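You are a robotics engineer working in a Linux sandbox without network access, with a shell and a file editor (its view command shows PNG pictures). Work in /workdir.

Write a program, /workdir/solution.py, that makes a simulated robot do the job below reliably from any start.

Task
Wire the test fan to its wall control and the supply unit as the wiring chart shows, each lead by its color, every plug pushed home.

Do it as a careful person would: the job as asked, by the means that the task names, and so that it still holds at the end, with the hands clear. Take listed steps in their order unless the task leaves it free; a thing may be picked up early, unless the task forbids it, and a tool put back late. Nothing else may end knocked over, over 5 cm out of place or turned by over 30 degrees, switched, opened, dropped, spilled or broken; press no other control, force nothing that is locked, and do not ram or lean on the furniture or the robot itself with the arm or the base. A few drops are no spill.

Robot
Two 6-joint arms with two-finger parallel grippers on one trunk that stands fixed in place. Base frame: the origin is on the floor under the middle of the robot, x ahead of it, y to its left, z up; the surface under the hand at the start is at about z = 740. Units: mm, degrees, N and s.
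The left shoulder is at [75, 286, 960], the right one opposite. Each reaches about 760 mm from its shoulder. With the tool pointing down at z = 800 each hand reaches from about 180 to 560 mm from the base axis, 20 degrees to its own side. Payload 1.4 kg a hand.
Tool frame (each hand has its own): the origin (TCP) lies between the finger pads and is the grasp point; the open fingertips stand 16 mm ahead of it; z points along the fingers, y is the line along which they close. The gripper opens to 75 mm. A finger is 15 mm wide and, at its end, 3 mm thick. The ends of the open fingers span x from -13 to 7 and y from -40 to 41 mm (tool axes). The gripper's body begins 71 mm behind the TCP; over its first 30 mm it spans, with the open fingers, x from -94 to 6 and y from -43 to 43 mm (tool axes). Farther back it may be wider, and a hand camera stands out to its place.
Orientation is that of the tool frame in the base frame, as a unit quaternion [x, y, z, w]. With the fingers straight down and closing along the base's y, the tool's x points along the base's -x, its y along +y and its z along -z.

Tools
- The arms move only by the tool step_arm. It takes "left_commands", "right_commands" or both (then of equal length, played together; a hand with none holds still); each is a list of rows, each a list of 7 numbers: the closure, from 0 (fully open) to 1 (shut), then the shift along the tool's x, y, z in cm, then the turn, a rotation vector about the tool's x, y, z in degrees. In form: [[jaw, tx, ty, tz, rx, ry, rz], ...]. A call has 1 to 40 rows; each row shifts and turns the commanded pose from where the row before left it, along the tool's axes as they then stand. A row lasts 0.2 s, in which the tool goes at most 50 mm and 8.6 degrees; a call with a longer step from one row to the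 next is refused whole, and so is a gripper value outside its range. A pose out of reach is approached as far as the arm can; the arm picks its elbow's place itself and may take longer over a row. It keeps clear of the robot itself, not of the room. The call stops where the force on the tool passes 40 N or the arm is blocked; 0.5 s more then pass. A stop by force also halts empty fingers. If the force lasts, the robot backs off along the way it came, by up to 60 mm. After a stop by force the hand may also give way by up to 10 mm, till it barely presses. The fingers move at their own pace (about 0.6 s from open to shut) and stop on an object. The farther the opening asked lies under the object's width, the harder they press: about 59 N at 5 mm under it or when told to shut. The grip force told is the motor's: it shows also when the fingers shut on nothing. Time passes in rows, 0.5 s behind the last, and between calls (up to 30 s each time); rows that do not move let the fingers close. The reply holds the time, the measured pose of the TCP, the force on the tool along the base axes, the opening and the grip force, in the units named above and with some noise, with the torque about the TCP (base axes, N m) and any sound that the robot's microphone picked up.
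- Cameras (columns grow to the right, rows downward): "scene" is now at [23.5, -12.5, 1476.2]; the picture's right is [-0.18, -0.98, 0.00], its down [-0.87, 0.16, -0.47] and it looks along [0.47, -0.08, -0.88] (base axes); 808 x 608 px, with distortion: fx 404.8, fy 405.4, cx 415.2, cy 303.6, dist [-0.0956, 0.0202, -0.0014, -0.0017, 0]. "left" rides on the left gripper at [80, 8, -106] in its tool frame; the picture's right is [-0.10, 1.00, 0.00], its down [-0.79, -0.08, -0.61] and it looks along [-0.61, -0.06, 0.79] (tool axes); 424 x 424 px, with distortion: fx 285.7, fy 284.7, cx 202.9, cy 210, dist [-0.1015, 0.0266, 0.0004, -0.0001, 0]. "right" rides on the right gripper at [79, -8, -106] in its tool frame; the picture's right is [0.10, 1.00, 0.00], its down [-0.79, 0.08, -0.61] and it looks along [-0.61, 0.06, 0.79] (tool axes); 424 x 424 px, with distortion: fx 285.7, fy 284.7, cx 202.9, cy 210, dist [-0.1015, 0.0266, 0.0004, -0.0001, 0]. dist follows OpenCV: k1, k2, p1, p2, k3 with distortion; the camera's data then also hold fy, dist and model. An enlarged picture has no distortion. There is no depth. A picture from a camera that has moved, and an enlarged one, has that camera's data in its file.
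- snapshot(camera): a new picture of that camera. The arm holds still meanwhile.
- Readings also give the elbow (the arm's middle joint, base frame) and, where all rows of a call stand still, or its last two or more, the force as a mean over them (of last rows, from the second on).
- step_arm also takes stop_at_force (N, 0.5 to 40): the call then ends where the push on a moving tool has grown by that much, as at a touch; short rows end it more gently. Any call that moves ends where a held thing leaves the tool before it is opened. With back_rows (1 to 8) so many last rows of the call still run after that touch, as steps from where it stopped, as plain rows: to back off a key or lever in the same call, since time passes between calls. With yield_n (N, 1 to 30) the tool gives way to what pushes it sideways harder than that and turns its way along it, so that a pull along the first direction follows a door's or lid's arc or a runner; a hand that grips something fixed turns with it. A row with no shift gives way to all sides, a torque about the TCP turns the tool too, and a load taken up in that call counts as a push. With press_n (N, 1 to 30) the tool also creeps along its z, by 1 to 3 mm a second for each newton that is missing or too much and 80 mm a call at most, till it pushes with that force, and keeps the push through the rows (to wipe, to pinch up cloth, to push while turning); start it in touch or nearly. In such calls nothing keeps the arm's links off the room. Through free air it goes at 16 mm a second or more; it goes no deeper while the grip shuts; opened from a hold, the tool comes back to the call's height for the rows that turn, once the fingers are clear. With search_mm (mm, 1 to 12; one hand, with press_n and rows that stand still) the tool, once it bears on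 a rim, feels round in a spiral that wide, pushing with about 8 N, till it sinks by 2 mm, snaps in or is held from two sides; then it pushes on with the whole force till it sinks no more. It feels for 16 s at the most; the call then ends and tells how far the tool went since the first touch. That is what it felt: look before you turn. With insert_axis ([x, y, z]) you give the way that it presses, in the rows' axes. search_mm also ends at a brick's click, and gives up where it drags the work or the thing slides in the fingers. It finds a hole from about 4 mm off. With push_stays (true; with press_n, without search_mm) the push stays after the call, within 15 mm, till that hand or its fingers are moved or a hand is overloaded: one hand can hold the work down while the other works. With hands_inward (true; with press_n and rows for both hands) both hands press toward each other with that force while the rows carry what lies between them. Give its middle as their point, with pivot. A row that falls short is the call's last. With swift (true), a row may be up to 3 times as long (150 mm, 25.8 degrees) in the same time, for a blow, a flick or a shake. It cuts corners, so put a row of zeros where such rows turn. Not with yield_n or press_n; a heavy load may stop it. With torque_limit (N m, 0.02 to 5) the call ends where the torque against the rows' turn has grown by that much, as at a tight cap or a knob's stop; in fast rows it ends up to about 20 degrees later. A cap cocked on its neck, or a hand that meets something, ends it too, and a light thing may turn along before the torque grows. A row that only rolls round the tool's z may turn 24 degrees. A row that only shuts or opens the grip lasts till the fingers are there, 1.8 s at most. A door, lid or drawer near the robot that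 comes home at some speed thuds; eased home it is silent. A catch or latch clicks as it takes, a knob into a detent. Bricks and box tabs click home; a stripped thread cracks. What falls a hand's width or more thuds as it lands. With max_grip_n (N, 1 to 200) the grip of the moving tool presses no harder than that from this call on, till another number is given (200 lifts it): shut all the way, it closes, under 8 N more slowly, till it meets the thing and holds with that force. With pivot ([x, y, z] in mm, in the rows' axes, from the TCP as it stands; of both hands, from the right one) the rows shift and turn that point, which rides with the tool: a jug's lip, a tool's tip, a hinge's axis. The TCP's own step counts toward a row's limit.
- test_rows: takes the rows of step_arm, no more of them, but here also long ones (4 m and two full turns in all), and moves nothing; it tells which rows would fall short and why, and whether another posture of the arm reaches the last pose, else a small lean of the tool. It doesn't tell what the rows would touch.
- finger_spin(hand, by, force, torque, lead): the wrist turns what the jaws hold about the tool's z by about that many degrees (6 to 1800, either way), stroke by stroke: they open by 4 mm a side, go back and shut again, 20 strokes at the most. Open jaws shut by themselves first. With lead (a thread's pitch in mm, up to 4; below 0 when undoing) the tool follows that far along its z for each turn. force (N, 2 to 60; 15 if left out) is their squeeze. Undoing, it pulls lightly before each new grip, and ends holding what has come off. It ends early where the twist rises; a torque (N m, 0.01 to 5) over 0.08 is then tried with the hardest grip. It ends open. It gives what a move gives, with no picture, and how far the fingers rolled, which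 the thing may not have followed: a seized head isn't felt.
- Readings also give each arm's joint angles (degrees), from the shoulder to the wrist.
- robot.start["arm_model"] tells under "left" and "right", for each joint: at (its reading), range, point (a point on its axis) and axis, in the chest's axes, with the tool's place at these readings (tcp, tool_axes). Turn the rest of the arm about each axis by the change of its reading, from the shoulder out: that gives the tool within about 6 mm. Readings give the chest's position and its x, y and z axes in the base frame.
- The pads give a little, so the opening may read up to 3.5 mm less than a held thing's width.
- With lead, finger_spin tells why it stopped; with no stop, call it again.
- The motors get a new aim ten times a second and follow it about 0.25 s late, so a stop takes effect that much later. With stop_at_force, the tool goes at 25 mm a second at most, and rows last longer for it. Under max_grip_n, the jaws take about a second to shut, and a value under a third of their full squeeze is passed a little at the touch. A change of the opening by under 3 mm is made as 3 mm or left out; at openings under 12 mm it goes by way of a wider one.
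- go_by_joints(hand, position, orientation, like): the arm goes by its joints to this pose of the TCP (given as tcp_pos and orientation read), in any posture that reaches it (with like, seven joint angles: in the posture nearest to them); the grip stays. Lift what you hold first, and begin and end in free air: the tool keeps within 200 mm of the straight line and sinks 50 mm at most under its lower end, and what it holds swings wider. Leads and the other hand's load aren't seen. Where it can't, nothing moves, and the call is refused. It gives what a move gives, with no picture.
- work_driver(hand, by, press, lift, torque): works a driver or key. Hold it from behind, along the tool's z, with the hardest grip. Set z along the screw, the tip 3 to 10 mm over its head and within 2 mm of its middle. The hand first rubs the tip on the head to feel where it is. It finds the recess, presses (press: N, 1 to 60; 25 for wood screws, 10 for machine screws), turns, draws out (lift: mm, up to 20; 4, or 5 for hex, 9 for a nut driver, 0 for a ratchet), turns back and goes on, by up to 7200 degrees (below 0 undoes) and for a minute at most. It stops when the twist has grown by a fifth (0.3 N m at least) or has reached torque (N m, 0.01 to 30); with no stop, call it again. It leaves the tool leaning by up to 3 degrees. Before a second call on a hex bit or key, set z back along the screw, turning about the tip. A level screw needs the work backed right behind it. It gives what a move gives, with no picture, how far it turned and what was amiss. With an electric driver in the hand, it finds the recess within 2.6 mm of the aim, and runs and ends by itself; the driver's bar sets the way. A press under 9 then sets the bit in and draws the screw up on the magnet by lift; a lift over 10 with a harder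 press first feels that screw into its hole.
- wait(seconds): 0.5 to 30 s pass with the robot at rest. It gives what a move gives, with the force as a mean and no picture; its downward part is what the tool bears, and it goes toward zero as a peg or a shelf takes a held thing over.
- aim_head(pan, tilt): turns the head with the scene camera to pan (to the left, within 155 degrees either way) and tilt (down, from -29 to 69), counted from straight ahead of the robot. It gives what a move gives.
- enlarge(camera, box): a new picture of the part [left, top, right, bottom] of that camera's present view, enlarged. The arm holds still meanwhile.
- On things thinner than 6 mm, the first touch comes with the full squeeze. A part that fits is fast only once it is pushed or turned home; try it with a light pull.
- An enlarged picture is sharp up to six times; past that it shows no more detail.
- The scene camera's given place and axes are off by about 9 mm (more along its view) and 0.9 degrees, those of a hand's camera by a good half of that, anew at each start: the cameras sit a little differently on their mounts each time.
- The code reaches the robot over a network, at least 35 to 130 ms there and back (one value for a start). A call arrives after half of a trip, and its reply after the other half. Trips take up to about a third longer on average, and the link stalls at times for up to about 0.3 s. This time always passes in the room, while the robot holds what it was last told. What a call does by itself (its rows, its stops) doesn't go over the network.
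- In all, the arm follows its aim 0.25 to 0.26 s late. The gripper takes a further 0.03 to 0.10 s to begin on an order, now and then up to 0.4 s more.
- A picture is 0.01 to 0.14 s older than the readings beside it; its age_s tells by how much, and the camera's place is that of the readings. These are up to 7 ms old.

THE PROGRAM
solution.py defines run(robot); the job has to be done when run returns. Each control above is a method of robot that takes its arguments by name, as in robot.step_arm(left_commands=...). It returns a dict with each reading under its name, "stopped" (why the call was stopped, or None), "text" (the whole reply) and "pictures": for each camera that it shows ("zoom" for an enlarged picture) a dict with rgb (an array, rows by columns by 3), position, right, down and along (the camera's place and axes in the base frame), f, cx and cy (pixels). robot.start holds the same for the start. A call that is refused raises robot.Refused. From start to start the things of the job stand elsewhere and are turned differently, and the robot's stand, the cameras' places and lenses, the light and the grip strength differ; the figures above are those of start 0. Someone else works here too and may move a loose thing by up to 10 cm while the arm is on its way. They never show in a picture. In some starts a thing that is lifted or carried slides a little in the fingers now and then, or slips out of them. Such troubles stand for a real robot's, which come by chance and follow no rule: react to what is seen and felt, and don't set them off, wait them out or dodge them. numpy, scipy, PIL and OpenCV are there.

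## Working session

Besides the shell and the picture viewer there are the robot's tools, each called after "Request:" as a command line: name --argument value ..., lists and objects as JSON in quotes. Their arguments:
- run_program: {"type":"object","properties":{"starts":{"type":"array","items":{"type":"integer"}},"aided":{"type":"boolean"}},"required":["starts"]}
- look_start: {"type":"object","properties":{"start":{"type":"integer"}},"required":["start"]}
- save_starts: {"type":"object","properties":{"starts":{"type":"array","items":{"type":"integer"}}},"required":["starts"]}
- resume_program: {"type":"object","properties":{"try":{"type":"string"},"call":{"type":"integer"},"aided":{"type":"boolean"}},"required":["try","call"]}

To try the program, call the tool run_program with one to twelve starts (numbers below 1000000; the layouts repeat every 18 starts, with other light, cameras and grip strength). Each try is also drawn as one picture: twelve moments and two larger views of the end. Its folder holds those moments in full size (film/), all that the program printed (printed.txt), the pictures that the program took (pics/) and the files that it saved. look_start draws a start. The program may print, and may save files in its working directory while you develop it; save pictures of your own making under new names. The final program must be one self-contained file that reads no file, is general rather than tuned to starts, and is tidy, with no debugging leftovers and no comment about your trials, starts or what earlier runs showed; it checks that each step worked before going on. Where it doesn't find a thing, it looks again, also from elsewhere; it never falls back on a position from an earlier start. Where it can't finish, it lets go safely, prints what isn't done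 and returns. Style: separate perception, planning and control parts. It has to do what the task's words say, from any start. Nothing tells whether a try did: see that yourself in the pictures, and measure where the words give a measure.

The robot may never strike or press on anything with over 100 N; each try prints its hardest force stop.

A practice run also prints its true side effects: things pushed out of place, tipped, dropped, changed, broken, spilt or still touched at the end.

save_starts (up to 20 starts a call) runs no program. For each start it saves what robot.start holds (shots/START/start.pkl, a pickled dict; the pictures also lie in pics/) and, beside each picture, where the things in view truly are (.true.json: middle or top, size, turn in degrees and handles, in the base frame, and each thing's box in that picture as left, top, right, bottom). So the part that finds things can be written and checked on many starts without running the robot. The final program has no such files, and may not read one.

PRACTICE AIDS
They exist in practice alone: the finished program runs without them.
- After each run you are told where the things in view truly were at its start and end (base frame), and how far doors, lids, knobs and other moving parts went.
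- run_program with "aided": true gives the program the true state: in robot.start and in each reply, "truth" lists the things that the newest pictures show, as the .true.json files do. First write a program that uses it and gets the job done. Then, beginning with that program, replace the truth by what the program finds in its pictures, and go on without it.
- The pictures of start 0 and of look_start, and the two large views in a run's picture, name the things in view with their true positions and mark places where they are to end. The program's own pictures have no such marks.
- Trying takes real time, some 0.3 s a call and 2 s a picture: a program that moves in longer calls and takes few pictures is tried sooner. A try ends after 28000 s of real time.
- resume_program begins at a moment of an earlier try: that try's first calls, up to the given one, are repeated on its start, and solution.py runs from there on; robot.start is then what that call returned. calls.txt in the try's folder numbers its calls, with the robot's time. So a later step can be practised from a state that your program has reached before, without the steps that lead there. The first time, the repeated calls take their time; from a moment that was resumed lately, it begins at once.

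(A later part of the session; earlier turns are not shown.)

```bash
cd /workdir && wc -l src/* && cat src/p6_planner*
```

```text
    89 src/base.py
    29 src/exp_common.py
   127 src/p1_geometry.py
   198 src/p2_views.py
   320 src/p3_things.py
   165 src/p4_leads.py
   146 src/p5_kinematics.py
   346 src/p6_planner.py
   167 src/p7_control.py
   243 src/p8_skills.py
   198 src/p9_job.py
  2028 total
def hand_outline(opening):
    """Points on the outside of the fingers, the gripper's body, the camera and the wrist, in the heel frame."""
    heights = np.linspace(0, 85, 9)
    reaches, thicknesses = (np.interp(heights, -FINGER_SECTIONS[:, 0], sizes) for sizes in FINGER_SECTIONS.T[1:])
    fingers = [(-share * reach, side * (opening / 2 + thick), -height) for height, reach, thick
               in zip(heights, reaches, thicknesses) for share in (0, 0.5, 1) for side in (1, -1)]
    return np.concatenate([fingers, grid((-100, -50, 0), (-43, 0, 43), (-87, -117)).reshape(-1, 3),
                           box_corners((78, 0, -126), (16, 22, 16)), box_corners((-50, 0, -200), (40, 40, 55))])


class Room:
    """What the hands keep clear of: the units, plugs in their sockets, the chart, the wall and the robot's plate."""
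    SPARE_ANGLE = 7.0

    def __init__(self, base, filled):
        plugs = [(SOCKETS[socket] - X * 25, (25, BODY_RADIUS, BODY_RADIUS)) for socket in filled]
        self.base, self.boxes = base, np.array([*FIXTURES, CHART_SPACE, WALL_SPACE, *plugs])

    def clearance(self, heels, opening):
        """The room that the hand has to spare at these poses; the farther from the fingertips, the more it needs."""
        outline = hand_outline(opening)
        points = np.float32(outline @ np.swapaxes(heels[..., :3, :3], -1, -2) + heels[..., None, :3, 3])
        gaps = (np.abs(moved(inverse(self.base), points) - ROBOT_PLATE[0]) - ROBOT_PLATE[1]).max(-1)
        x, y, z = np.moveaxis(points, -1, 0)
        for (cx, cy, cz), (hx, hy, hz) in self.boxes:
            gaps = np.minimum(gaps, np.maximum(np.maximum(abs(x - cx) - hx, abs(y - cy) - hy), abs(z - cz) - hz))
        return (gaps - 2 - 0.05 * length(outline)).min(-1)

    def shortfall(self, arm, heels, opening):
        """How far these poses are from being both in the arm's reach and clear, in degrees and mm; 0 if they are."""
        heels = np.asarray(heels)
        return over(self.SPARE_ANGLE, arm.kinematics.leeway(arm.joints_for(heels))) + over(-self.clearance(heels, opening))

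    def route(self, arm, start, end, carrying=False):
        """Poses that lead from start to end as freely as may be, and their worst shortfall.

        A carried lead is taken along a straight line, or else close to one.
        """
        routes = []
        for lift in (0, 60):
            first, last = shift(Z * lift) @ start, shift(Z * lift) @ end
            for straight in (carrying, not carrying):
                middle = straight_path(first, last, 20, 6) if straight else arm.joint_path(first, last)
                poses = [first, *middle, end] if lift else middle
                places = np.array(poses)[:, :3, 3]
                detour = np.max(length(places - first[:3, 3]) + length(places - last[:3, 3])) - length((last - first)[:3, 3])
                jumps = np.abs(np.diff(arm.joints_for(np.array([start, *poses])), axis=0)).max()
                worst = self.shortfall(arm, poses, PLUG_OPENING).max() + over(jumps, 25) + carrying * over(detour, 60 + lift)
                routes.append((poses, worst))
                if worst == 0:
                    return routes[-1]
        return min(routes, key=lambda route: route[1])

    def outlooks(self, arm):
        """Poses from which the arm's camera sees the sockets, spread over its reach; the first sees the most."""
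        places = grid([0], np.arange(-10, -461, -25), [SOCKET_HEIGHT]).reshape(-1, 3)
        views = []
        for yaw, wanted_y in ((0, -210), (-25, 0), (25, -470)):
            poses = level_pose(places, np.full(len(places), yaw)) @ shift((-65 - abs(yaw) / 2, 0, 70)) @ PLUG_GRASP
            poses = poses[self.shortfall(arm, poses, FULL_OPENING) == 0]
            views += sorted(poses, key=lambda pose: abs(pose[1, 3] - wanted_y))[:1]
        return views


@dataclass
class PlugIn:
    """Take a lying plug and push it into its socket."""
    hand: str
    colour: str
    plug: np.ndarray
    socket: int
    roll: float

    @property
    def stations(self):
        taken, home = self.plug @ PLUG_GRASP, seat(self.socket, self.roll) @ PLUG_GRASP
        return [(HOVER @ taken, taken), (STAND_OFF @ home, home)]


@dataclass
class PushHome:
    """Take hold of a plug that stands out of its socket by a gap, and push it home."""
    hand: str
    colour: str
    gap: float
    socket: int
    roll: float

    @property
    def stations(self):
        home = seat(self.socket, self.roll) @ PLUG_GRASP
        return [(STAND_OFF @ home, home)]


@dataclass
class Relay:
    """Take a lead by its cord or a plug and lay that part down elsewhere, to get at its plugs."""
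    hand: str
    colour: str
    taken: np.ndarray
    laid: np.ndarray
    opening: float

    @property
    def stations(self):
        return [(HOVER @ pose, pose) for pose in (self.taken, self.laid)]


class Chain:
    """A lead as a chain of links that drag on the bench and resist bending; its end links are the plugs."""
    LINK, LIFTED, STIFFNESS, STEPS = 24.0, 150.0, 250.0 ** 2, 8

    def __init__(self, lead):
        cord, unseen = lead.cord * (1, 1, 0), [end for end in lead.loose if lead.plugs[end] is None]
        hidden = over(CORD_LENGTHS[lead.colour], arc_lengths(cord)[-1]) / max(len(unseen), 1)
        ways = [unit(part[0] - part[5]) if plug is None else plug[:3, 0] for part, plug in zip((cord, cord[::-1]), lead.plugs)]
        cord = np.array([cord[0] + (0 in unseen) * hidden * ways[0], *cord, cord[-1] + (1 in unseen) * hidden * ways[1]])
        arcs = arc_lengths(cord)
        nodes = np.column_stack([np.interp(np.linspace(0, arcs[-1], int(arcs[-1] / self.LINK) + 2), arcs, axis) for axis in cord.T])
        self.nodes = np.array([nodes[0] - PLUG_TAIL[0] * ways[0], *nodes, nodes[-1] - PLUG_TAIL[0] * ways[1]])
        self.drags = [2 if socket is None else 300 for socket in lead.sockets]

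    def middle(self, link):
        return self.nodes[link:link + 2].mean(0)

    @staticmethod
    def plug(nodes, end):
        front, tail = (nodes[..., -1, :], nodes[..., -2, :]) if end else (nodes[..., 0, :], nodes[..., 1, :])
        return level_pose(front * (1, 1, 0) + Z * BODY_RADIUS, heading(front - tail))

    @staticmethod
    def bends(nodes):
        return wrapped(np.diff(heading(np.diff(nodes, axis=-2))))

    def trailing(self, nodes, drag, ways, yaws):
        """How nodes that trail from a hold, with this drag on their plug, lie from it after each way and turn.

        In each small step they slide and bend as little as they can. Places are complex numbers here.
        """
        places, step = np.tile(nodes @ (1, 1j, 0), (len(ways), 1)), (ways @ (1, 1j, 0))[:, None] / self.STEPS
        spin, joints = 1j * np.radians(yaws)[:, None] / self.STEPS, len(nodes) - 1
        drags = np.minimum(arc_lengths(nodes) / self.LIFTED, 1) ** 2
        drags[-2:] *= drag
        for _ in range(self.STEPS):
            swings = 1j * (places[:, :, None] - places[:, None, :-1]) * np.tri(len(nodes), joints, -1)
            weighted = np.swapaxes(swings.conj(), 1, 2) * drags
            bends = np.linalg.solve((weighted @ swings).real + self.STIFFNESS * np.eye(joints),
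                                    -(weighted @ (step + spin * places)[..., None]).real)[..., 0]
            links = np.diff(places) * np.exp(1j * np.cumsum(bends, 1))
            places = np.cumsum(np.hstack([places[:, :1], links]), 1) * np.exp(spin)
        return np.stack([places.real, places.imag, 0 * places.real], -1)

    def dragged(self, link, ways, yaws):
        """The nodes after a link has been moved by each of these ways and turns."""
        nodes = self.nodes - self.middle(link)
        first, last = (self.trailing(part, drag, ways, yaws) for part, drag in zip((nodes[link::-1], nodes[link + 1:]), self.drags))
        return np.hstack([first[:, ::-1], last]) + self.middle(link) + ways[:, None]


def cheapest(options):
    """The actions of (cost, action) pairs, best first."""
    return [action for _, action in sorted(options, key=lambda option: option[0])]


class Planner:
    """Chooses the next action from how the leads lie. Costs are in rough millimetres of trouble."""
    WANTED_PUSH, RELAY_COST = 30.0, 50.0
    LYING = 13.0  # the height up to which a cord counts as lying on the bench
    LATER = 0.4  # the weight of an end that will be dragged about before its turn comes
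    BEND_KEPT = 28.0  # a loose end that is bent by much more springs straight
    DOUBTS = np.array([nudge(np.r_[0, aside, 0, 0, 0, yaw], PLUG_TAIL) for aside, yaw in ((6, 12), (-6, -12))])

    def __init__(self, room, arms, wiring, leads, gaps, tried, misses):
        self.room, self.arms, self.wiring = room, arms, wiring
        self.leads, self.gaps, self.tried, self.misses = leads, gaps, tried, misses
        self.best_rolls = {}

    def rolls(self, hand, socket):
        """(cost, roll), best first, for pushing at a socket; rolled, the soft wrist joints share the load."""
        if (hand, socket) not in self.best_rolls:
            arm, options = self.arms[hand], []
            room = Room(self.room.base, set(self.gaps) - {socket})
            for roll in range(-60, 61, 10):
                home = seat(socket, roll) @ PLUG_GRASP
                lead = arm.kinematics.lead(arm.reading_for(home), arm.base[0, :3], inverse(PLUG_GRASP)[:3, 3])
                push = min(self.WANTED_PUSH, Kinematics.GREATEST_LEAD / np.abs(lead).max())
                poses = np.array([shift(-X * 9) @ home, shift(-X * 36) @ home, STAND_OFF @ home])
                leeway = arm.kinematics.leeway(np.array([*arm.joints_for(poses), arm.joints_for(home) + push * lead])).min()
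                if leeway > Room.SPARE_ANGLE and room.clearance(poses, RELEASE_OPENING).min() > 0:
                    cost = 3 * (self.WANTED_PUSH - push) + abs(roll) / 6 + over(20, leeway) / 2
                    rings_hidden = (socket == 0 and roll > 25) or (socket == len(SOCKETS) - 1 and roll < -25)
                    options.append((cost + 60 * rings_hidden + 15 * self.tried[hand, socket, np.sign(roll)], roll))
            self.best_rolls[hand, socket] = sorted(options)
        return self.best_rolls[hand, socket]

    def crowding(self, colour, poses, opening, xs):
        """How closely other leads lie to where the fingers come down beside these level poses."""
        others = [lead.marks[lead.marks[:, 2] < self.LYING] * (1, 1, 0) for lead in self.leads if lead.colour != colour]
        spots = grid(xs, (-opening / 2 - 1, 0, opening / 2 + 1), [0]).reshape(-1, 3)
        spots = (spots @ np.swapaxes(poses[..., :3, :3], -1, -2) + poses[..., None, :3, 3]) * (1, 1, 0)
        return 4 * over(9, cKDTree(np.concatenate(others + [[Z * 1e3]])).query(spots)[0].min(-1))

    def fouling(self, colour, heels, opening):
        """How much the arching cords of other leads are in the fingers' way."""
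        arches = [lead.cord[lead.cord[:, 2] > self.LYING][::3] for lead in self.leads if lead.colour != colour]
        x, y, z = np.moveaxis((np.concatenate(arches + [[-Z * 1e3]]) - heels[..., None, :3, 3]) @ heels[..., :3, :3], -1, 0)
        reach, thickness = (np.interp(-z, -FINGER_SECTIONS[:, 0], sizes) for sizes in FINGER_SECTIONS.T[1:])
        gaps = np.maximum(np.maximum(x, -reach - x), np.maximum(z, abs(y) - opening / 2 - thickness))
        return 5 * np.minimum(over(11, gaps.min(-1)), 16)

    def plug_crowding(self, colour, plugs):
        return (self.crowding(colour, plugs, PLUG_OPENING, (-28, -21, -14)) + self.crowding(colour, plugs, 0, (-7, 0, 7)) / 3
                + self.fouling(colour, plugs @ PLUG_GRASP, PLUG_OPENING))

    def taking_shortfall(self, hand, plugs):
        heels = plugs @ PLUG_GRASP
        return (self.room.shortfall(self.arms[hand], [heels, HOVER @ heels], PLUG_OPENING).max(0)
                + over(BENCH_FRONT + 10, heels[..., 0, 3]) + over(heels[..., 1, 3], BENCH_LEFT - 25))

    def pairings(self, lead, chain):
        """(cost, {end: socket}) of the ways to give a lead's loose ends their sockets; crossing it over costs."""
        free = [socket for socket, colour in enumerate(self.wiring) if colour == lead.colour and socket not in self.gaps]
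        ends = sorted(lead.loose, key=lambda end: -chain.nodes[-end, 1])
        crossing = length(SOCKETS[free[0]] - SOCKETS[free[-1]]) ** 2 / 400
        return [(0, dict(zip(ends, free))), (crossing, dict(zip(ends, free[::-1])))][:len(free)]

    def awkwardness(self, lead, nodes, end, socket):
        """The cost of bringing an end into a socket, were the lead to lie about in each of these ways."""
        plugs = Chain.plug(nodes, end)[:, None] @ self.DOUBTS
        costs = []
        for hand in self.arms:
            shortfall = self.taking_shortfall(hand, plugs)
            costs.append((60 * (shortfall > 0) + 2 * shortfall).mean(1) + (self.rolls(hand, socket) + [(1e3,)])[0][0])
        bend = np.abs(Chain.bends(nodes[:, -6:] if end else nodes[:, :6]).sum(1))
        return np.min(costs, 0) + self.plug_crowding(lead.colour, plugs).mean(1) + 4 * over(bend, self.BEND_KEPT)

    def plug_ins(self, lead, chain):
        """(cost, action) for each way to plug in an end of this lead as it lies, and so to drag the other."""
        for crossing, pairs in self.pairings(lead, chain):
            for end, socket in pairs.items():
                plug, link = lead.plugs[end], end * (len(chain.nodes) - 2)
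                if plug is None:
                    continue
                way = (SOCKETS[socket] + PLUG_TAIL / 2 - chain.middle(link)) * (1, 1, 0)
                nodes = chain.dragged(link, way[None], -heading(plug[None, :3, 0]))
                cost = crossing + self.plug_crowding(lead.colour, plug) + length(way) / 40 + 30 * self.tried[PlugIn, socket]
                if len(pairs) == 2:
                    cost += self.LATER * self.awkwardness(lead, nodes, 1 - end, pairs[1 - end])[0] + self.mess(lead, nodes)[0]
                for hand in self.arms:
                    if self.taking_shortfall(hand, plug) == 0:
                        yield from ((cost + more, PlugIn(hand, lead.colour, plug, socket, roll))
                                    for more, roll in self.rolls(hand, socket)[:2])

    def holds(self, lead, chain):
        """(cost, link, hand, heel, opening) of the best hold of each hand on each link that shows."""
        links, seen = np.diff(chain.nodes, axis=0), cKDTree(lead.cord * (1, 1, 0))
        for link, way in enumerate(links):
            away = {0: link, 1: len(links) - 1 - link}
            end = min(lead.loose, key=away.get)
            distance, nearest = seen.query(chain.nodes[link] + way / 2)
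            if away[end] == 0 and lead.plugs[end] is not None:
                spot, radius, opening, rolls = body_middle(lead.plugs[end]), BODY_RADIUS, PLUG_OPENING, range(-24, 25, 8)
            elif distance < CORD_STEP and lead.cord[nearest, 2] < 1.5 * self.LYING:
                spot, radius, opening, rolls = lead.cord[nearest], CORD_RADIUS, CORD_OPENING, range(-12, 13, 6)
            else:
                continue
            frame = level_pose((*spot[:2], radius), heading(way))
            leans = list(product((0, 180), (0, 15, 30), rolls))
            heels = np.array([frame @ turn(Z * flip) @ shift(-X * 5) @ grasp(radius, opening, tilt, roll)
                              for flip, tilt, roll in leans])
            cost = self.crowding(lead.colour, frame, opening, (-8, 0, 8)) + 2 * away[end] + 5 * (away[end] > 0)
            cost += self.fouling(lead.colour, heels, opening) + 100 * over(BENCH_FRONT + 18, spot[0])
            cost += sum(30 for place in self.misses if length(place - spot) < 30)
            for hand, arm in self.arms.items():
                shortfalls = self.room.shortfall(arm, [heels, HOVER @ heels], opening).max(0)
                costs = cost + 1e3 * (shortfalls > 0) + [(tilt + 2 * abs(roll)) / (2 + radius) for _, tilt, roll in leans]
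                costs += over(35, arm.kinematics.leeway(arm.joints_for(heels))) / 3
                if costs.min() < 1e3:
                    yield costs.min(), link, hand, heels[costs.argmin()], opening

    def mess(self, lead, nodes):
        """The cost of a lead's loose plugs lying near an edge or the units, and of its cord lying over other plugs."""
        x, y, _ = np.moveaxis(nodes[:, [node for end in lead.loose for node in ((0, 1, 3), (-1, -2, -4))[end]]], -1, 0)
        cost = 2 * (over(BENCH_FRONT + 25, x) + over(y, BENCH_LEFT - 20) + over(BENCH_RIGHT + 50, y) + over(x, -10) / 2).max(1)
        for plug in (plug for other in self.leads if other is not lead for plug in other.plugs if plug is not None):
            cost += over(22, length(nodes - body_middle(plug)).min(1))
        return cost

    def relays(self, lead, chain):
        """(cost, action) for the best ways to lay a lead so that a plug of it is easier to take."""
        moves = grid(np.arange(-125, 126, 25), np.arange(-160, 161, 40), [0], np.arange(-125, 126, 25)).reshape(-1, 4)
        holds = sorted(self.holds(lead, chain), key=lambda hold: hold[0])
        halves = [[hold for hold in holds if (2 * hold[1] < len(chain.nodes) - 1) == half][:4] for half in (True, False)]
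        for cost, link, hand, heel, opening in halves[0] + halves[1]:
            pivot = chain.middle(link)
            laid = level_pose(pivot + moves[:, :3], moves[:, 3]) @ shift(-pivot) @ heel
            usable = (laid[:, 0, 3] > BENCH_FRONT + 25) & (length(moves) > 45)
            if lead.sockets[0] is not None:
                tether = CORD_LENGTHS[lead.colour] - arc_lengths(chain.nodes[link:-1])[-1] - 45
                usable &= length(laid[:, :3, 3] - chain.nodes[1]) < max(tether, length(pivot - chain.nodes[1]))
            usable[usable] = self.room.shortfall(self.arms[hand], [laid[usable], HOVER @ laid[usable]], opening + 10).max(0) == 0
            if usable.any():
                ways, yaws = moves[usable, :3], moves[usable, 3]
                nodes, afters = chain.dragged(link, ways, yaws), []
                for crossing, pairs in self.pairings(lead, chain):
                    ends = [self.awkwardness(lead, nodes, end, socket) for end, socket in pairs.items()]
                    afters.append(crossing + self.LATER * np.sum(ends, 0) + (1 - self.LATER) * np.min(ends, 0))
                costs = cost + np.min(afters, 0) + self.mess(lead, nodes) + length(ways) / 12
                costs += length(Chain.bends(nodes) - Chain.bends(chain.nodes)) / 2
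                yield from ((costs[k], Relay(hand, lead.colour, heel, laid[usable][k], opening)) for k in np.argsort(costs)[:2])

    def turn_for(self, lead):
        """When a lead's turn comes.

        One that may slide off the bench is first. The short leads go in before the long ones, whose
        cords would lie across their plugs. A lead that has given trouble waits for a while.
        """
        x, y, _ = Chain(lead).nodes.T
        at_risk = len(lead.loose) == 2 and (x.min() < BENCH_FRONT - 10 or y.min() < BENCH_RIGHT - 10)
        return (-1 if at_risk else COLOURS.index(lead.colour)) + over(self.tried[lead.colour], 5)

    def actions(self):
        """All sensible actions, best first."""
        for socket, gap in self.gaps.items():
            if gap and self.tried[PushHome, socket] < 5:
                yield from cheapest((cost, PushHome(hand, self.wiring[socket], gap, socket, roll))
                                    for hand in self.arms for cost, roll in self.rolls(hand, socket)[:2])
        for lead in sorted((lead for lead in self.leads if lead.loose), key=self.turn_for):
            chain, detour = Chain(lead), self.RELAY_COST + 10 * self.tried[Relay, lead.colour]
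            plug_ins = list(self.plug_ins(lead, chain))
            yield from cheapest(option for option in plug_ins if option[0] <= detour)
            yield from cheapest([option for option in plug_ins if option[0] > detour]
                                + [(cost + detour, relay) for cost, relay in self.relays(lead, chain)])

    def whole_route(self, action):
        """The hand's poses all through an action, from where it is parked; None if there is no clear way."""
        arm = self.arms[action.hand]
        poses = [arm.pose_at(PARKED)]
        for number, (above, there) in enumerate(action.stations):
            way, worst = self.room.route(arm, poses[-1], above, carrying=number > 0)
            if worst > 3:
                return None
            poses += [*way, there, above]
        return poses
```

```bash
cd /workdir && cat src/p8_skills*
```

```text
PLUG_WIDTHS, THINNEST_HOLD = (8.5, 12.3), 0.4  # what the gripper reads on a plug alone, and at least on a cord
SEEN_WELL, SEEN_ROUGHLY = (0.4, 0.1, 0.1, 0.3, 0.3, 0.3), (0.5, 0.5, 0.5, 0.3, 1.0, 0.3)
AT_PLUG, AT_CORD = (4, 4, 1, 1e3, 1e3, 1e3), (12, 12, 1.5, 1e3, 1e3, 1e3)
STRADDLED, GRIPPED = (10, 3.5, 2.5, 5, 2.5), (8, 0.5, 2.5, 6, 1.5)  # how far a plug may be off its place in the hand


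def take_bearings(arm, plugs, reach):
    """Learn from the sockets in view, beside these plugs, where the hand truly is; tells whether they showed."""
    view, free = arm.look()
    correction = find_sockets(view, free * view.beside(map(plug_solid, plugs)), reach)
    if correction is not None:
        arm.calibration.learn(arm.reading, correction @ arm.pose, SEEN_ROUGHLY)
    return correction is not None


def touch_down(arm, height):
    """Lower the hand from about this height over the bench till its fingertips rest on it."""
    arm.move_by(-Z * (height + arm.lag[2] + 3))
    for _ in range(9):
        before = arm.pose[2, 3]
        arm.move_by(-Z * 2.5)
        if arm.lag[2] < -6 and before - arm.pose[2, 3] < 1.0:
            return
    raise Trouble("the fingertips don't meet the bench")


def learn_place(arm, heel, spread):
    """Take in that the hand has got to the place of this planned pose, unless the lead has been moved since."""
    if length((arm.pose - heel)[:3, 3] * (1, 1, 2)) < 16:
        arm.calibration.learn(arm.reading, pose_of(heel[:3, 3], arm.pose[:3, :3]), spread)


def look_in_hand(arm):
    """A close view, in the heel frame, of what is between the fingers, and its mask of them."""
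    view, _ = arm.look(box_corners(body_middle(arm.pose @ inverse(PLUG_GRASP)), (24, 15, 15)))
    view.pose = arm.mount
    return view, beside_fingers(view, np.eye(4), arm.opening, 0.2)


def plug_in_hand(looks, spread):
    plug = fit_plug_in_hand(looks, inverse(PLUG_GRASP), spread)
    if plug is None:
        raise Trouble("no plug shows between the fingers")
    return plug


def off_grasp(plug):
    """How far a plug in the heel frame lies ahead of, left of and above its place in the grasp."""
    return moved(PLUG_GRASP @ plug, PLUG_PIVOT) - PLUG_PIVOT


def take_plug(arm, colour, mapped):
    """From over a lying plug, take it in the grasp for plugging in.

    The hand's camera looks along the plug, so in that direction the map counts unless it is far off.
    """
    plug = mapped
    for height, reach, swing, far_off in ((55, 34, 24, 13), (24, 16, 8, 25)):
        arm.move(shift(Z * height) @ plug @ PLUG_GRASP, speed=20)
        seen = sight_plug(*arm.look(box_corners(body_middle(plug), (reach + 25, reach + 25, 15))), colour, plug, reach, swing)
        if seen is not None:
            along = (plug - seen)[:3, 3] @ seen[:3, 0]
            plug = seen @ shift(X * along * (abs(along) < far_off))
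        elif plug is mapped:
            raise Trouble(f"the {colour} plug isn't where it was seen")
    goal = plug @ PLUG_GRASP
    for tolerance in (2.5, 3.0, 4.0, 5.0):
        arm.settle(shift(Z * 7) @ goal, 1.5)
        touch_down(arm, 7)
        ahead, left, above = off_grasp(plug_in_hand([look_in_hand(arm)], STRADDLED))
        if abs(ahead) < tolerance and above > -2.8:
            break
        goal = pose_of(arm.pose[:3, 3] + plug[:3, :3] @ (0.8 * ahead, left, min(above, 0)), goal[:3, :3])
        arm.move_by(Z * 14, speed=7)
        if above < -2.8:  # a fingertip stands on a cord
            arm.set_opening(RELEASE_OPENING)
    else:
        raise Trouble(f"the fingers don't get down beside the {colour} plug")
    arm.open_to(0)
    if not PLUG_WIDTHS[0] < arm.opening < PLUG_WIDTHS[1]:
        raise Trouble(f"the fingers didn't close on the {colour} plug alone")
    learn_place(arm, mapped @ PLUG_GRASP, AT_PLUG)


def take_lead(arm, colour, heel, leads):
    """From over a lead, take it as planned; gives the shift between the plan and what the hand found."""
    found = np.eye(4)
    for height, reach in ((55, 30), (18, 10)):
        arm.move(shift(Z * height) @ found @ heel, speed=20)
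        view, free = arm.look(box_corners((found @ heel)[:3, 3], (2 * reach + 20, 2 * reach + 20, 10)))
        view.pose = inverse(found) @ view.pose
        way = sight_leads(view, free, leads, colour, heel[:3, 3], reach)
        if way is None:
            raise Trouble(f"the {colour} lead isn't where it was seen")
        found = found @ shift(way)
    arm.settle(shift(Z * 12) @ found @ heel, 1.5)
    touch_down(arm, 7)
    arm.open_to(0)
    if arm.opening < THINNEST_HOLD:
        raise Trouble(f"the fingers missed the {colour} lead")
    learn_place(arm, heel, AT_CORD)
    return shift((arm.pose - heel)[:3, 3])


def lay_down(arm, room, heel):
    """Carry what the hand holds to the bench, till the fingertips rest on it at this pose."""
    arm.travel(room, HOVER @ heel, carrying=True)
    arm.move(shift(Z * 14) @ heel, speed=14)
    touch_down(arm, 7)


class Insertion:
    """Putting the plug in an arm's hand into a socket, watched by that hand's camera.

    Places, ways and forces are given in the frame of the plug's seat.
    """
    AIMS = ((0, 0), (0, 2.2), (0, -2.2), (2.2, 0), (-2.2, 0), (0, 4), (0, -4))
    FEELING_FORCE, SURELY_IN = 4.5, 6.0
    PUSHES = (9, 12, 15, 18, 20, 22, 24, 26, 28, 30, 32, 32, 32, 32)

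    def __init__(self, arm, socket, roll, other_plugs):
        self.arm, self.socket, self.seat, self.other_plugs = arm, socket, seat(socket, roll), other_plugs
        self.plug, self.snaps = inverse(PLUG_GRASP), arm.link.snaps

    @property
    def snapped(self):
        return self.arm.link.snaps > self.snaps

    def on_axis(self, x):
        """Where a point of the plug's axis is."""
        return moved(inverse(self.seat) @ self.arm.pose @ self.plug, X * x)

    @property
    def tip(self):
        return self.on_axis(PIN_LENGTH)

    @property
    def sight(self):
        """The way from the camera to the pin's tip, for a millimetre into the socket."""
        way = moved(inverse(self.plug), self.arm.mount[:3, 3]) - X * PIN_LENGTH
        return way / way[0]

    @property
    def spot(self):
        """The place on the unit's face that the pin's tip covers in the camera's view."""
        return self.tip - self.sight * self.tip[0]

    def pose_with_tip(self, tip):
        return self.seat @ shift(tip - X * PIN_LENGTH) @ inverse(self.plug)

    def push(self, tip, force):
        self.arm.push(self.pose_with_tip(tip), self.seat[:3, :3] @ force, moved(self.plug, X * PIN_LENGTH))

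    def watch(self):
        """Correct the hand's pose by the rings around the socket."""
        arm, sockets = self.arm, sockets_around(self.socket)
        if arm.opening < PLUG_WIDTHS[0]:
            raise Trouble("the plug slipped out of the fingers")
        view, free = arm.look(np.concatenate([box_corners(centre, (1, 15, 15)) for centre in SOCKETS[sockets]]))
        free *= view.beside(map(plug_solid, [arm.pose @ self.plug, *self.other_plugs]))
        correction = track_sockets(view, free, sockets)
        if correction is not None:
            arm.calibration.learn(arm.reading, correction @ arm.pose, SEEN_WELL, lasting=False)

    def line_up(self):
        """Bring the plug before the socket. Two looks against different backgrounds tell how it sits in the hand."""
        looks = [look_in_hand(self.arm)]
        self.plug = plug_in_hand(looks, GRIPPED)
        self.arm.move(self.pose_with_tip(-24 * self.sight), self.pose_with_tip(-14 * self.sight), speed=8)
        self.plug = plug_in_hand([*looks, look_in_hand(self.arm)], GRIPPED)

    def take_hold(self, gap):
        """Grip the plug that stands out of the socket by this gap."""
        plug = self.seat @ shift(-X * gap)
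        self.arm.settle(plug @ PLUG_GRASP @ OFF_PLUG, 1.5)
        take_bearings(self.arm, [plug, *self.other_plugs], 8)
        self.arm.settle(plug @ PLUG_GRASP, 1.0)
        self.arm.open_to(0)
        self.watch()
        self.plug = inverse(self.arm.pose) @ plug

    def approach(self):
        """Bring the pin to the socket along the camera's line of sight, where its distance doesn't matter."""
        depths = [-np.inf] * 2
        for _ in range(24):
            self.watch()
            depths.append(self.tip[0])
            if self.tip[0] > 14 or (self.tip[0] > -8 and self.arm.lag[0] > 5 and depths[-1] - depths[-3] < 1.5):
                self.plug = self.plug @ shift(self.sight * (np.clip(self.tip[0], -1, 4.5) - self.tip[0]))
                return
            advance = 3.5 if self.tip[0] < -8 else 2.2 if length(self.spot) < 1.5 else 0.7
            self.arm.move_by(self.seat[:3, :3] @ (advance * self.sight - 0.7 * self.spot))
        raise Trouble("the pin doesn't reach the socket")

    def feel_for_hole(self):
        """Steer the pin over the ring under a light push, till it sinks or is held from the sides."""
        touched, aims, sideways = self.tip[0], [np.r_[0, aim] for aim in self.AIMS], 0.6
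        for _ in range(24):
            before, way = self.spot, aims[0] - self.spot
            if self.tip[0] > 3 and length(way) < 2:
                return
            self.push(self.tip + way, X * self.FEELING_FORCE + sideways * unit(way))
            self.watch()
            if self.tip[0] > min(self.SURELY_IN, touched + 4.5) or sideways > 3.5:
                return
            if (aims[0] - self.spot) @ unit(way) < 0.5:
                aims, sideways = aims[1:], max(0.6, sideways - 0.6)
            elif (self.spot - before) @ unit(way) < 0.5:
                sideways += 0.6
            if not aims:
                break
        raise Trouble("the pin doesn't find the hole")

    def press_home(self):
        """Push harder and harder, steering the plug's rear into line, till it snaps in."""
        steering = np.zeros(3)
        for force in self.PUSHES:
            self.push(X * (self.tip[0] + 4), X * force + steering)
            if self.snapped:
                return
            self.watch()
            if force >= 15 and self.tip[0] < 4.5:
                raise Trouble("the pin isn't in the hole")
            astray = self.on_axis(PLUG_GRASP[0, 3]) * (0, 1, 1)
            steering = np.clip(steering - 0.6 * over(length(astray), 0.7) * unit(astray), -5, 5)
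        raise Trouble("the plug doesn't snap in")

    def attempt(self, *steps):
        """Go through these steps and ease off; tells whether the socket now holds the plug against a light pull."""
        with reported(f"At socket {self.socket + 1}"):
            for step in steps:
                step()
        self.arm.ease_off()
        if self.snapped:
            return True
        self.watch()
        depth = self.tip[0]
        if depth < self.SURELY_IN + 2:
            self.arm.move_by(-X * 20)
            self.arm.ease_off()
        return self.tip[0] > depth - 8
```

```bash
cd /workdir && cat src/p9_job* src/p7_control*
```

```text
# ======================================================================================
# Job
# ======================================================================================

class Job:
    """Looks at the bench, does the best next action, and so on till every plug is home."""
    MOST_ACTIONS = 60
    HEAD_AIMS = ((0, 55), (-45, 55), (45, 55), (0, 35))
    SEEN_HOME, SEEN_OUT = 0.5, 3.0  # gaps up to which a plug looks home, without and with a snap heard

    def __init__(self, robot):
        self.link = Link(robot)
        self.arms = {hand: Arm(self.link, hand) for hand in HANDS}
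        self.scene, self.base = None, np.eye(4)
        self.leads, self.gaps, self.snapped = [], {}, set()
        self.oriented, self.tried, self.misses = set(), Counter(), []

    @property
    def room(self):
        return Room(self.base, self.gaps)

    @property
    def undone(self):
        return [socket for socket in range(len(SOCKETS)) if self.gaps.get(socket) != 0]

    def plugs_beside(self, socket=None):
        return [shift(SOCKETS[other] - X * gap) for other, gap in self.gaps.items() if other != socket]

    def close_up(self, centre, half):
        return View(self.link.picture("scene", self.scene.box_around(box_corners(centre, half))), self.scene.pose)

    def find_bench(self, first_aim=None):
        """Place the scene camera in the bench frame; gives the base's pose there."""
        for aim in (first_aim, *self.HEAD_AIMS):
            if aim:
                self.link.call("aim_head", pan=aim[0], tilt=aim[1])
            self.scene = View(self.link.picture("scene"))
            for guess in guess_benches(self.scene):
                self.scene.pose = inverse(guess) @ self.scene.given_pose
                correction = confirm_bench(self.close_up(SOCKETS.mean(0), (30, 300, 60)))
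                if correction is not None:
                    self.scene.pose = correction @ self.scene.pose
                    bench = guess @ inverse(correction)
                    return inverse(level_pose((*bench[:2, 3], BENCH_TOP), heading(bench[:3, 0])))
        raise Trouble("the units with their sockets don't show anywhere")

    def check_sockets(self):
        """See which sockets hold a plug, and by what gap each plug stands out."""
        self.gaps = {}
        for sockets in UNIT_SOCKETS:
            view = self.close_up(SOCKETS[sockets].mean(0) - X * 20, (40, 100, 10))
            for socket in sockets:
                gap = socket_gap(view, socket)
                if gap is not None:
                    self.gaps[socket] = gap * (gap > (self.SEEN_OUT if socket in self.snapped else self.SEEN_HOME))
        self.snapped -= set(self.undone)

    def survey(self):
        """See, with both arms parked, how the plugs sit and the leads lie."""
        self.check_sockets()
        view = top_view([self.close_up((-100, y, 0), (200, 175, 1)) for y in (70, -250, -570)])
        hands = [moved(arm.pose, hand_outline(FULL_OPENING)) for arm in self.arms.values()]
        plate = moved(self.scene.pose @ inverse(self.scene.given_pose), box_corners(*ROBOT_PLATE))
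        self.leads = find_leads(view, view.beside([plate, *hands]), {socket: WIRING[socket] for socket in self.gaps})

    def next_action(self):
        """The best action whose whole route the robot holds to be in reach; None if there is none."""
        calibrations = {hand: arm.calibration for hand, arm in self.arms.items() if hand in self.oriented}
        planner = Planner(self.room, calibrations, WIRING, self.leads, self.gaps, self.tried, self.misses)
        for action in planner.actions():
            route = planner.whole_route(action)
            if route is not None and self.arms[action.hand].reaches(route):
                return action
        return None

    def orient(self, arm):
        """Let an arm learn from several views of the sockets how its readings are off."""
        arm.set_opening(FULL_OPENING)
        for pose in self.room.outlooks(arm.calibration):
            if arm.reaches(self.room.route(arm.calibration, arm.pose, pose)[0]):
                arm.travel(self.room, pose)
                if not arm.mount_known:
                    arm.measure_mount(View(self.link.picture(arm.hand)))
                if take_bearings(arm, self.plugs_beside(), 19 if arm.hand in self.oriented else 35):
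                    self.oriented.add(arm.hand)

    def relay(self, arm, action):
        arm.set_opening(action.opening)
        arm.travel(self.room, HOVER @ action.taken)
        try:
            found = take_lead(arm, action.colour, action.taken, self.leads)
            arm.move(shift(Z * 35) @ arm.pose, speed=12)
            lay_down(arm, self.room, found @ action.laid)
        except Trouble:
            self.misses.append(action.taken[:3, 3])
            raise
        finally:
            arm.open_to(action.opening)
        for socket, colour in enumerate(WIRING):
            self.tried[PlugIn, socket] *= colour != action.colour

    def plug_in(self, arm, action):
        (above, _), (before, _) = action.stations
        others = self.plugs_beside(action.socket)
        arm.set_opening(PLUG_OPENING)
        arm.travel(self.room, above)
        take_plug(arm, action.colour, action.plug)
        arm.move(HOVER @ arm.pose, speed=14)
        insertion = Insertion(arm, action.socket, action.roll, others)
        for _ in range(3):
            arm.travel(self.room, before, carrying=True)
            take_bearings(arm, [*others, arm.pose @ inverse(PLUG_GRASP)], 16)
            insertion.line_up()
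            if insertion.attempt(insertion.approach, insertion.feel_for_hole, insertion.press_home):
                return self.leave_plug(arm, action, insertion)
        raise Trouble(f"the {action.colour} plug doesn't go into its socket")

    def push_home(self, arm, action):
        (before, _), = action.stations
        arm.set_opening(RELEASE_OPENING)
        arm.travel(self.room, before)
        take_bearings(arm, self.plugs_beside(), 16)
        insertion = Insertion(arm, action.socket, action.roll, self.plugs_beside(action.socket))
        try:
            insertion.take_hold(action.gap)
            insertion.attempt(insertion.press_home)
        finally:
            self.leave_plug(arm, action, insertion)

    def leave_plug(self, arm, action, insertion):
        if insertion.snapped:
            self.snapped.add(action.socket)
        else:
            self.tried[action.hand, action.socket, np.sign(action.roll)] += 1
        arm.open_to(RELEASE_OPENING)
        arm.move(arm.pose @ OFF_PLUG, speed=7)

    def withdraw(self, arm):
        """Lay down what the hand still holds, and park the arm."""
        if arm.closure == 1:
            with reported("While laying a plug down"):
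                if arm.opening > THINNEST_HOLD and arm.pose[2, 3] > 20:
                    arm.move(shift((-25, 0, 15)) @ arm.pose, speed=10)
                    spot = np.clip(arm.pose[:3, 3], (BENCH_FRONT + 100, -550, BODY_RADIUS), (-90, 100, BODY_RADIUS))
                    lay_down(arm, self.room, level_pose(spot, heading(arm.pose[:3, 2])) @ PLUG_GRASP)
        for _ in range(3):
            with reported("While lifting the hand"):
                if arm.opening < CORD_OPENING - 2:
                    arm.open_to(RELEASE_OPENING)
                x, _, z = arm.pose[:3, 3]
                if z < (150 if x > -60 else 45):
                    arm.move((STAND_OFF if x > -60 and z > 20 else HOVER) @ arm.pose, speed=15)
            with reported("While parking"):
                return arm.park(self.room)
        raise Trouble(f"the {arm.hand} arm can't be drawn back")

    def do(self, action):
        arm = self.arms[action.hand]
        self.tried.update([action.colour, (type(action), action.colour if isinstance(action, Relay) else action.socket)])
        try:
            with reported(f"With the {action.colour} lead"):
                {PlugIn: self.plug_in, PushHome: self.push_home, Relay: self.relay}[type(action)](arm, action)
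        finally:
            self.withdraw(arm)

    def work(self):
        for arm in reversed(self.arms.values()):
            arm.move(*arm.calibration.joint_path(arm.pose, arm.calibration.pose_at(PARKED)))
        self.base = self.find_bench()
        for arm in self.arms.values():
            arm.calibration.base = self.base
            with reported("While taking bearings"):
                self.orient(arm)
            self.withdraw(arm)
        pan = self.link.reading["head pan, tilt"][0]
        other_aims = [(pan - 25, 55), (pan + 25, 55), (pan, 68)]
        self.survey()
        for _ in range(self.MOST_ACTIONS):
            if not self.undone:
                return
            action = self.next_action()
            if action is not None:
                self.do(action)
            elif other_aims:
                self.find_bench(other_aims.pop())
            else:
                raise Trouble("no way shows to get at the remaining plugs")
            self.survey()


def run(robot):
    job = Job(robot)
    with reported("Giving up"):
        job.work()
    for socket in job.undone:
        print(f"Not done: no {WIRING[socket]} plug is home in socket {socket + 1} from the left.")
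    if not job.undone:
        print("All ten plugs are home.")
# ======================================================================================
# Control
# ======================================================================================

class Trouble(Exception):
    """A step didn't work out."""


@contextmanager
def reported(occasion):
    """Tell of a trouble and go on."""
    try:
        yield
    except Trouble as trouble:
        print(f"{occasion}: {trouble}.")


class Link:
    """The robot, with its latest readings and a count of the snaps that it has heard."""

    def __init__(self, robot):
        self.robot, self.reading, self.snaps = robot, robot.start, 0

    def call(self, control, **arguments):
        try:
            reply = getattr(self.robot, control)(**arguments)
        except self.robot.Refused as refusal:
            raise Trouble(f"the robot refused {control}: {refusal}") from refusal
        if "left_tcp_pos" in reply:
            self.reading = reply
        self.snaps += "snap" in str(reply.get("heard"))
        return reply

    def picture(self, camera, box=None):
        if box is None:
            return self.call("snapshot", camera=camera)["pictures"][camera]
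        return self.call("enlarge", camera=camera, box=box)["pictures"]["zoom"]


class Arm:
    """One arm with its gripper and camera. Poses are the heel's true ones, in the bench frame."""
    MOST_ROWS = 40

    def __init__(self, link, hand):
        self.link, self.hand = link, hand
        self.kinematics = Kinematics(link.robot.start, hand)
        self.calibration = Calibration(self.kinematics)
        self.command, self.command_known, self.closure = self.reading, True, 0.0
        self.lens = View(link.robot.start["pictures"][hand])
        self.mount, self.mount_known = inverse(self.reading) @ self.lens.given_pose, False
        self.measure_mount(self.lens)

    @property
    def reading(self):
        position, orientation = (self.link.reading[f"{self.hand}_{name}"] for name in ("tcp_pos", "orientation"))
        return pose_of(position, Rotation.from_quat(orientation).as_matrix()) @ shift(HEEL)

    @property
    def pose(self):
        return self.calibration.true_pose(self.reading)

    @property
    def lag(self):
        """How far the command lies beyond the reading, along the bench's axes."""
        return self.calibration.base[:3, :3] @ (self.command - self.reading)[:3, 3]

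    @property
    def opening(self):
        return self.link.reading[f"{self.hand}_width"]

    def measure_mount(self, view):
        """Find where the camera sits on the hand, from a picture that shows the fingers well."""
        view.pose = self.mount
        mount = fit_camera_mount(view, self.opening)
        if mount is not None:
            self.mount, self.mount_known = mount, True

    def look(self, around=None):
        """A new view of the hand camera, enlarged around these points, and its mask of the fingers."""
        self.lens.pose = self.pose @ self.mount
        box = None if around is None else self.lens.box_around(around)
        view = View(self.link.picture(self.hand, box), self.lens.pose)
        return view, beside_fingers(view, self.pose, self.opening)

    def rows(self, commands):
        tcps = [pose @ shift(-HEEL) for pose in [self.command, *commands]]
        steps = [inverse(before) @ after for before, after in zip(tcps, tcps[1:])]
        return {f"{self.hand}_commands": [np.r_[self.closure, step[:3, 3] / 10, turn_of(step)].tolist()
                                          for step in steps]}

    def reaches(self, poses):
        """Whether the robot itself holds these poses to be in reach, one after the other."""
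        picks = np.unique(np.linspace(0, len(poses) - 1, self.MOST_ROWS).round().astype(int))
        commands = [self.calibration.reading_for(poses[k]) for k in picks]
        return "fall short" not in self.link.call("test_rows", **self.rows(commands))["text"]

    def send(self, commands):
        """Play commands, one a row; they are poses as the motors would read them."""
        for first in range(0, len(commands), self.MOST_ROWS):
            part = commands[first:first + self.MOST_ROWS]
            reply = self.link.call("step_arm", **self.rows(part))
            if reply["stopped"] or "out of reach" in reply["text"]:
                self.command, self.command_known = self.reading, False
                raise Trouble(f"the {self.hand} arm didn't get there: {reply['stopped'] or 'out of reach'}")
            self.command = part[-1]

    def move(self, *poses, speed=30.0):
        """Go through the poses in straight lines, at so many millimetres a row."""
        commands = [self.command]
        for pose in poses:
            commands += straight_path(commands[-1], self.calibration.reading_for(pose), speed, 7.0)
        self.send(commands[1:])

    def move_by(self, way, speed=4.0):
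        """Shift the command, so that the lead it has against the joints' friction is kept."""
        goal = shift(way @ self.calibration.base[:3, :3]) @ self.command
        self.send(straight_path(self.command, goal, speed, 7.0))

    def travel(self, room, goal, carrying=False):
        poses, _ = room.route(self.calibration, self.calibration.true_pose(self.command), goal, carrying)
        self.move(*poses, speed=22 if carrying else 40)

    def park(self, room):
        """Draw the arm back out of the view and out of the other arm's way."""
        self.calibration.passing[:] = 0
        parked = self.calibration.pose_at(PARKED)
        with suppress(Trouble):
            self.travel(room, parked)
        if not self.command_known:
            command = self.calibration.reading_for(parked)
            tcp = command @ shift(-HEEL)
            reply = self.link.call("go_by_joints", hand=self.hand, position=tcp[:3, 3].tolist(),
                                   orientation=Rotation.from_matrix(tcp[:3, :3]).as_quat().tolist(),
                                   like=np.insert(PARKED, 2, 0).tolist())
            if reply["stopped"]:
                self.command = self.reading
                raise Trouble(f"the {self.hand} arm didn't get back: {reply['stopped']}")
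            self.command, self.command_known = command, True

    def settle(self, pose, tolerance):
        """Go to a pose nearby and make up for what the joints' friction holds back."""
        self.move(pose, speed=10)
        for _ in range(3):
            miss = pose[:3, 3] - self.pose[:3, 3]
            if length(miss) > tolerance:
                self.move_by(0.8 * miss)

    def push(self, pose, force, point):
        """Hold a pose while this point of the heel frame pushes with a force."""
        goal = self.kinematics.pushing(self.calibration.reading_for(pose), force @ self.calibration.base[:3, :3], point)
        self.send(straight_path(self.command, goal, 20, 5, at_least=2))

    def ease_off(self):
        """Take a push back, in two stages, as the arm straightens out."""
        for share in (0.7, 1.0):
            path = straight_path(self.command, self.reading, 20, 5, at_least=2)
            self.send(path[:int(np.ceil(share * len(path)))])

    def set_opening(self, opening):
        """The opening to take up in the next move."""
        self.closure = 1 - opening / FULL_OPENING

    def open_to(self, opening):
        self.set_opening(opening)
        self.send([self.command] * 2)
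```

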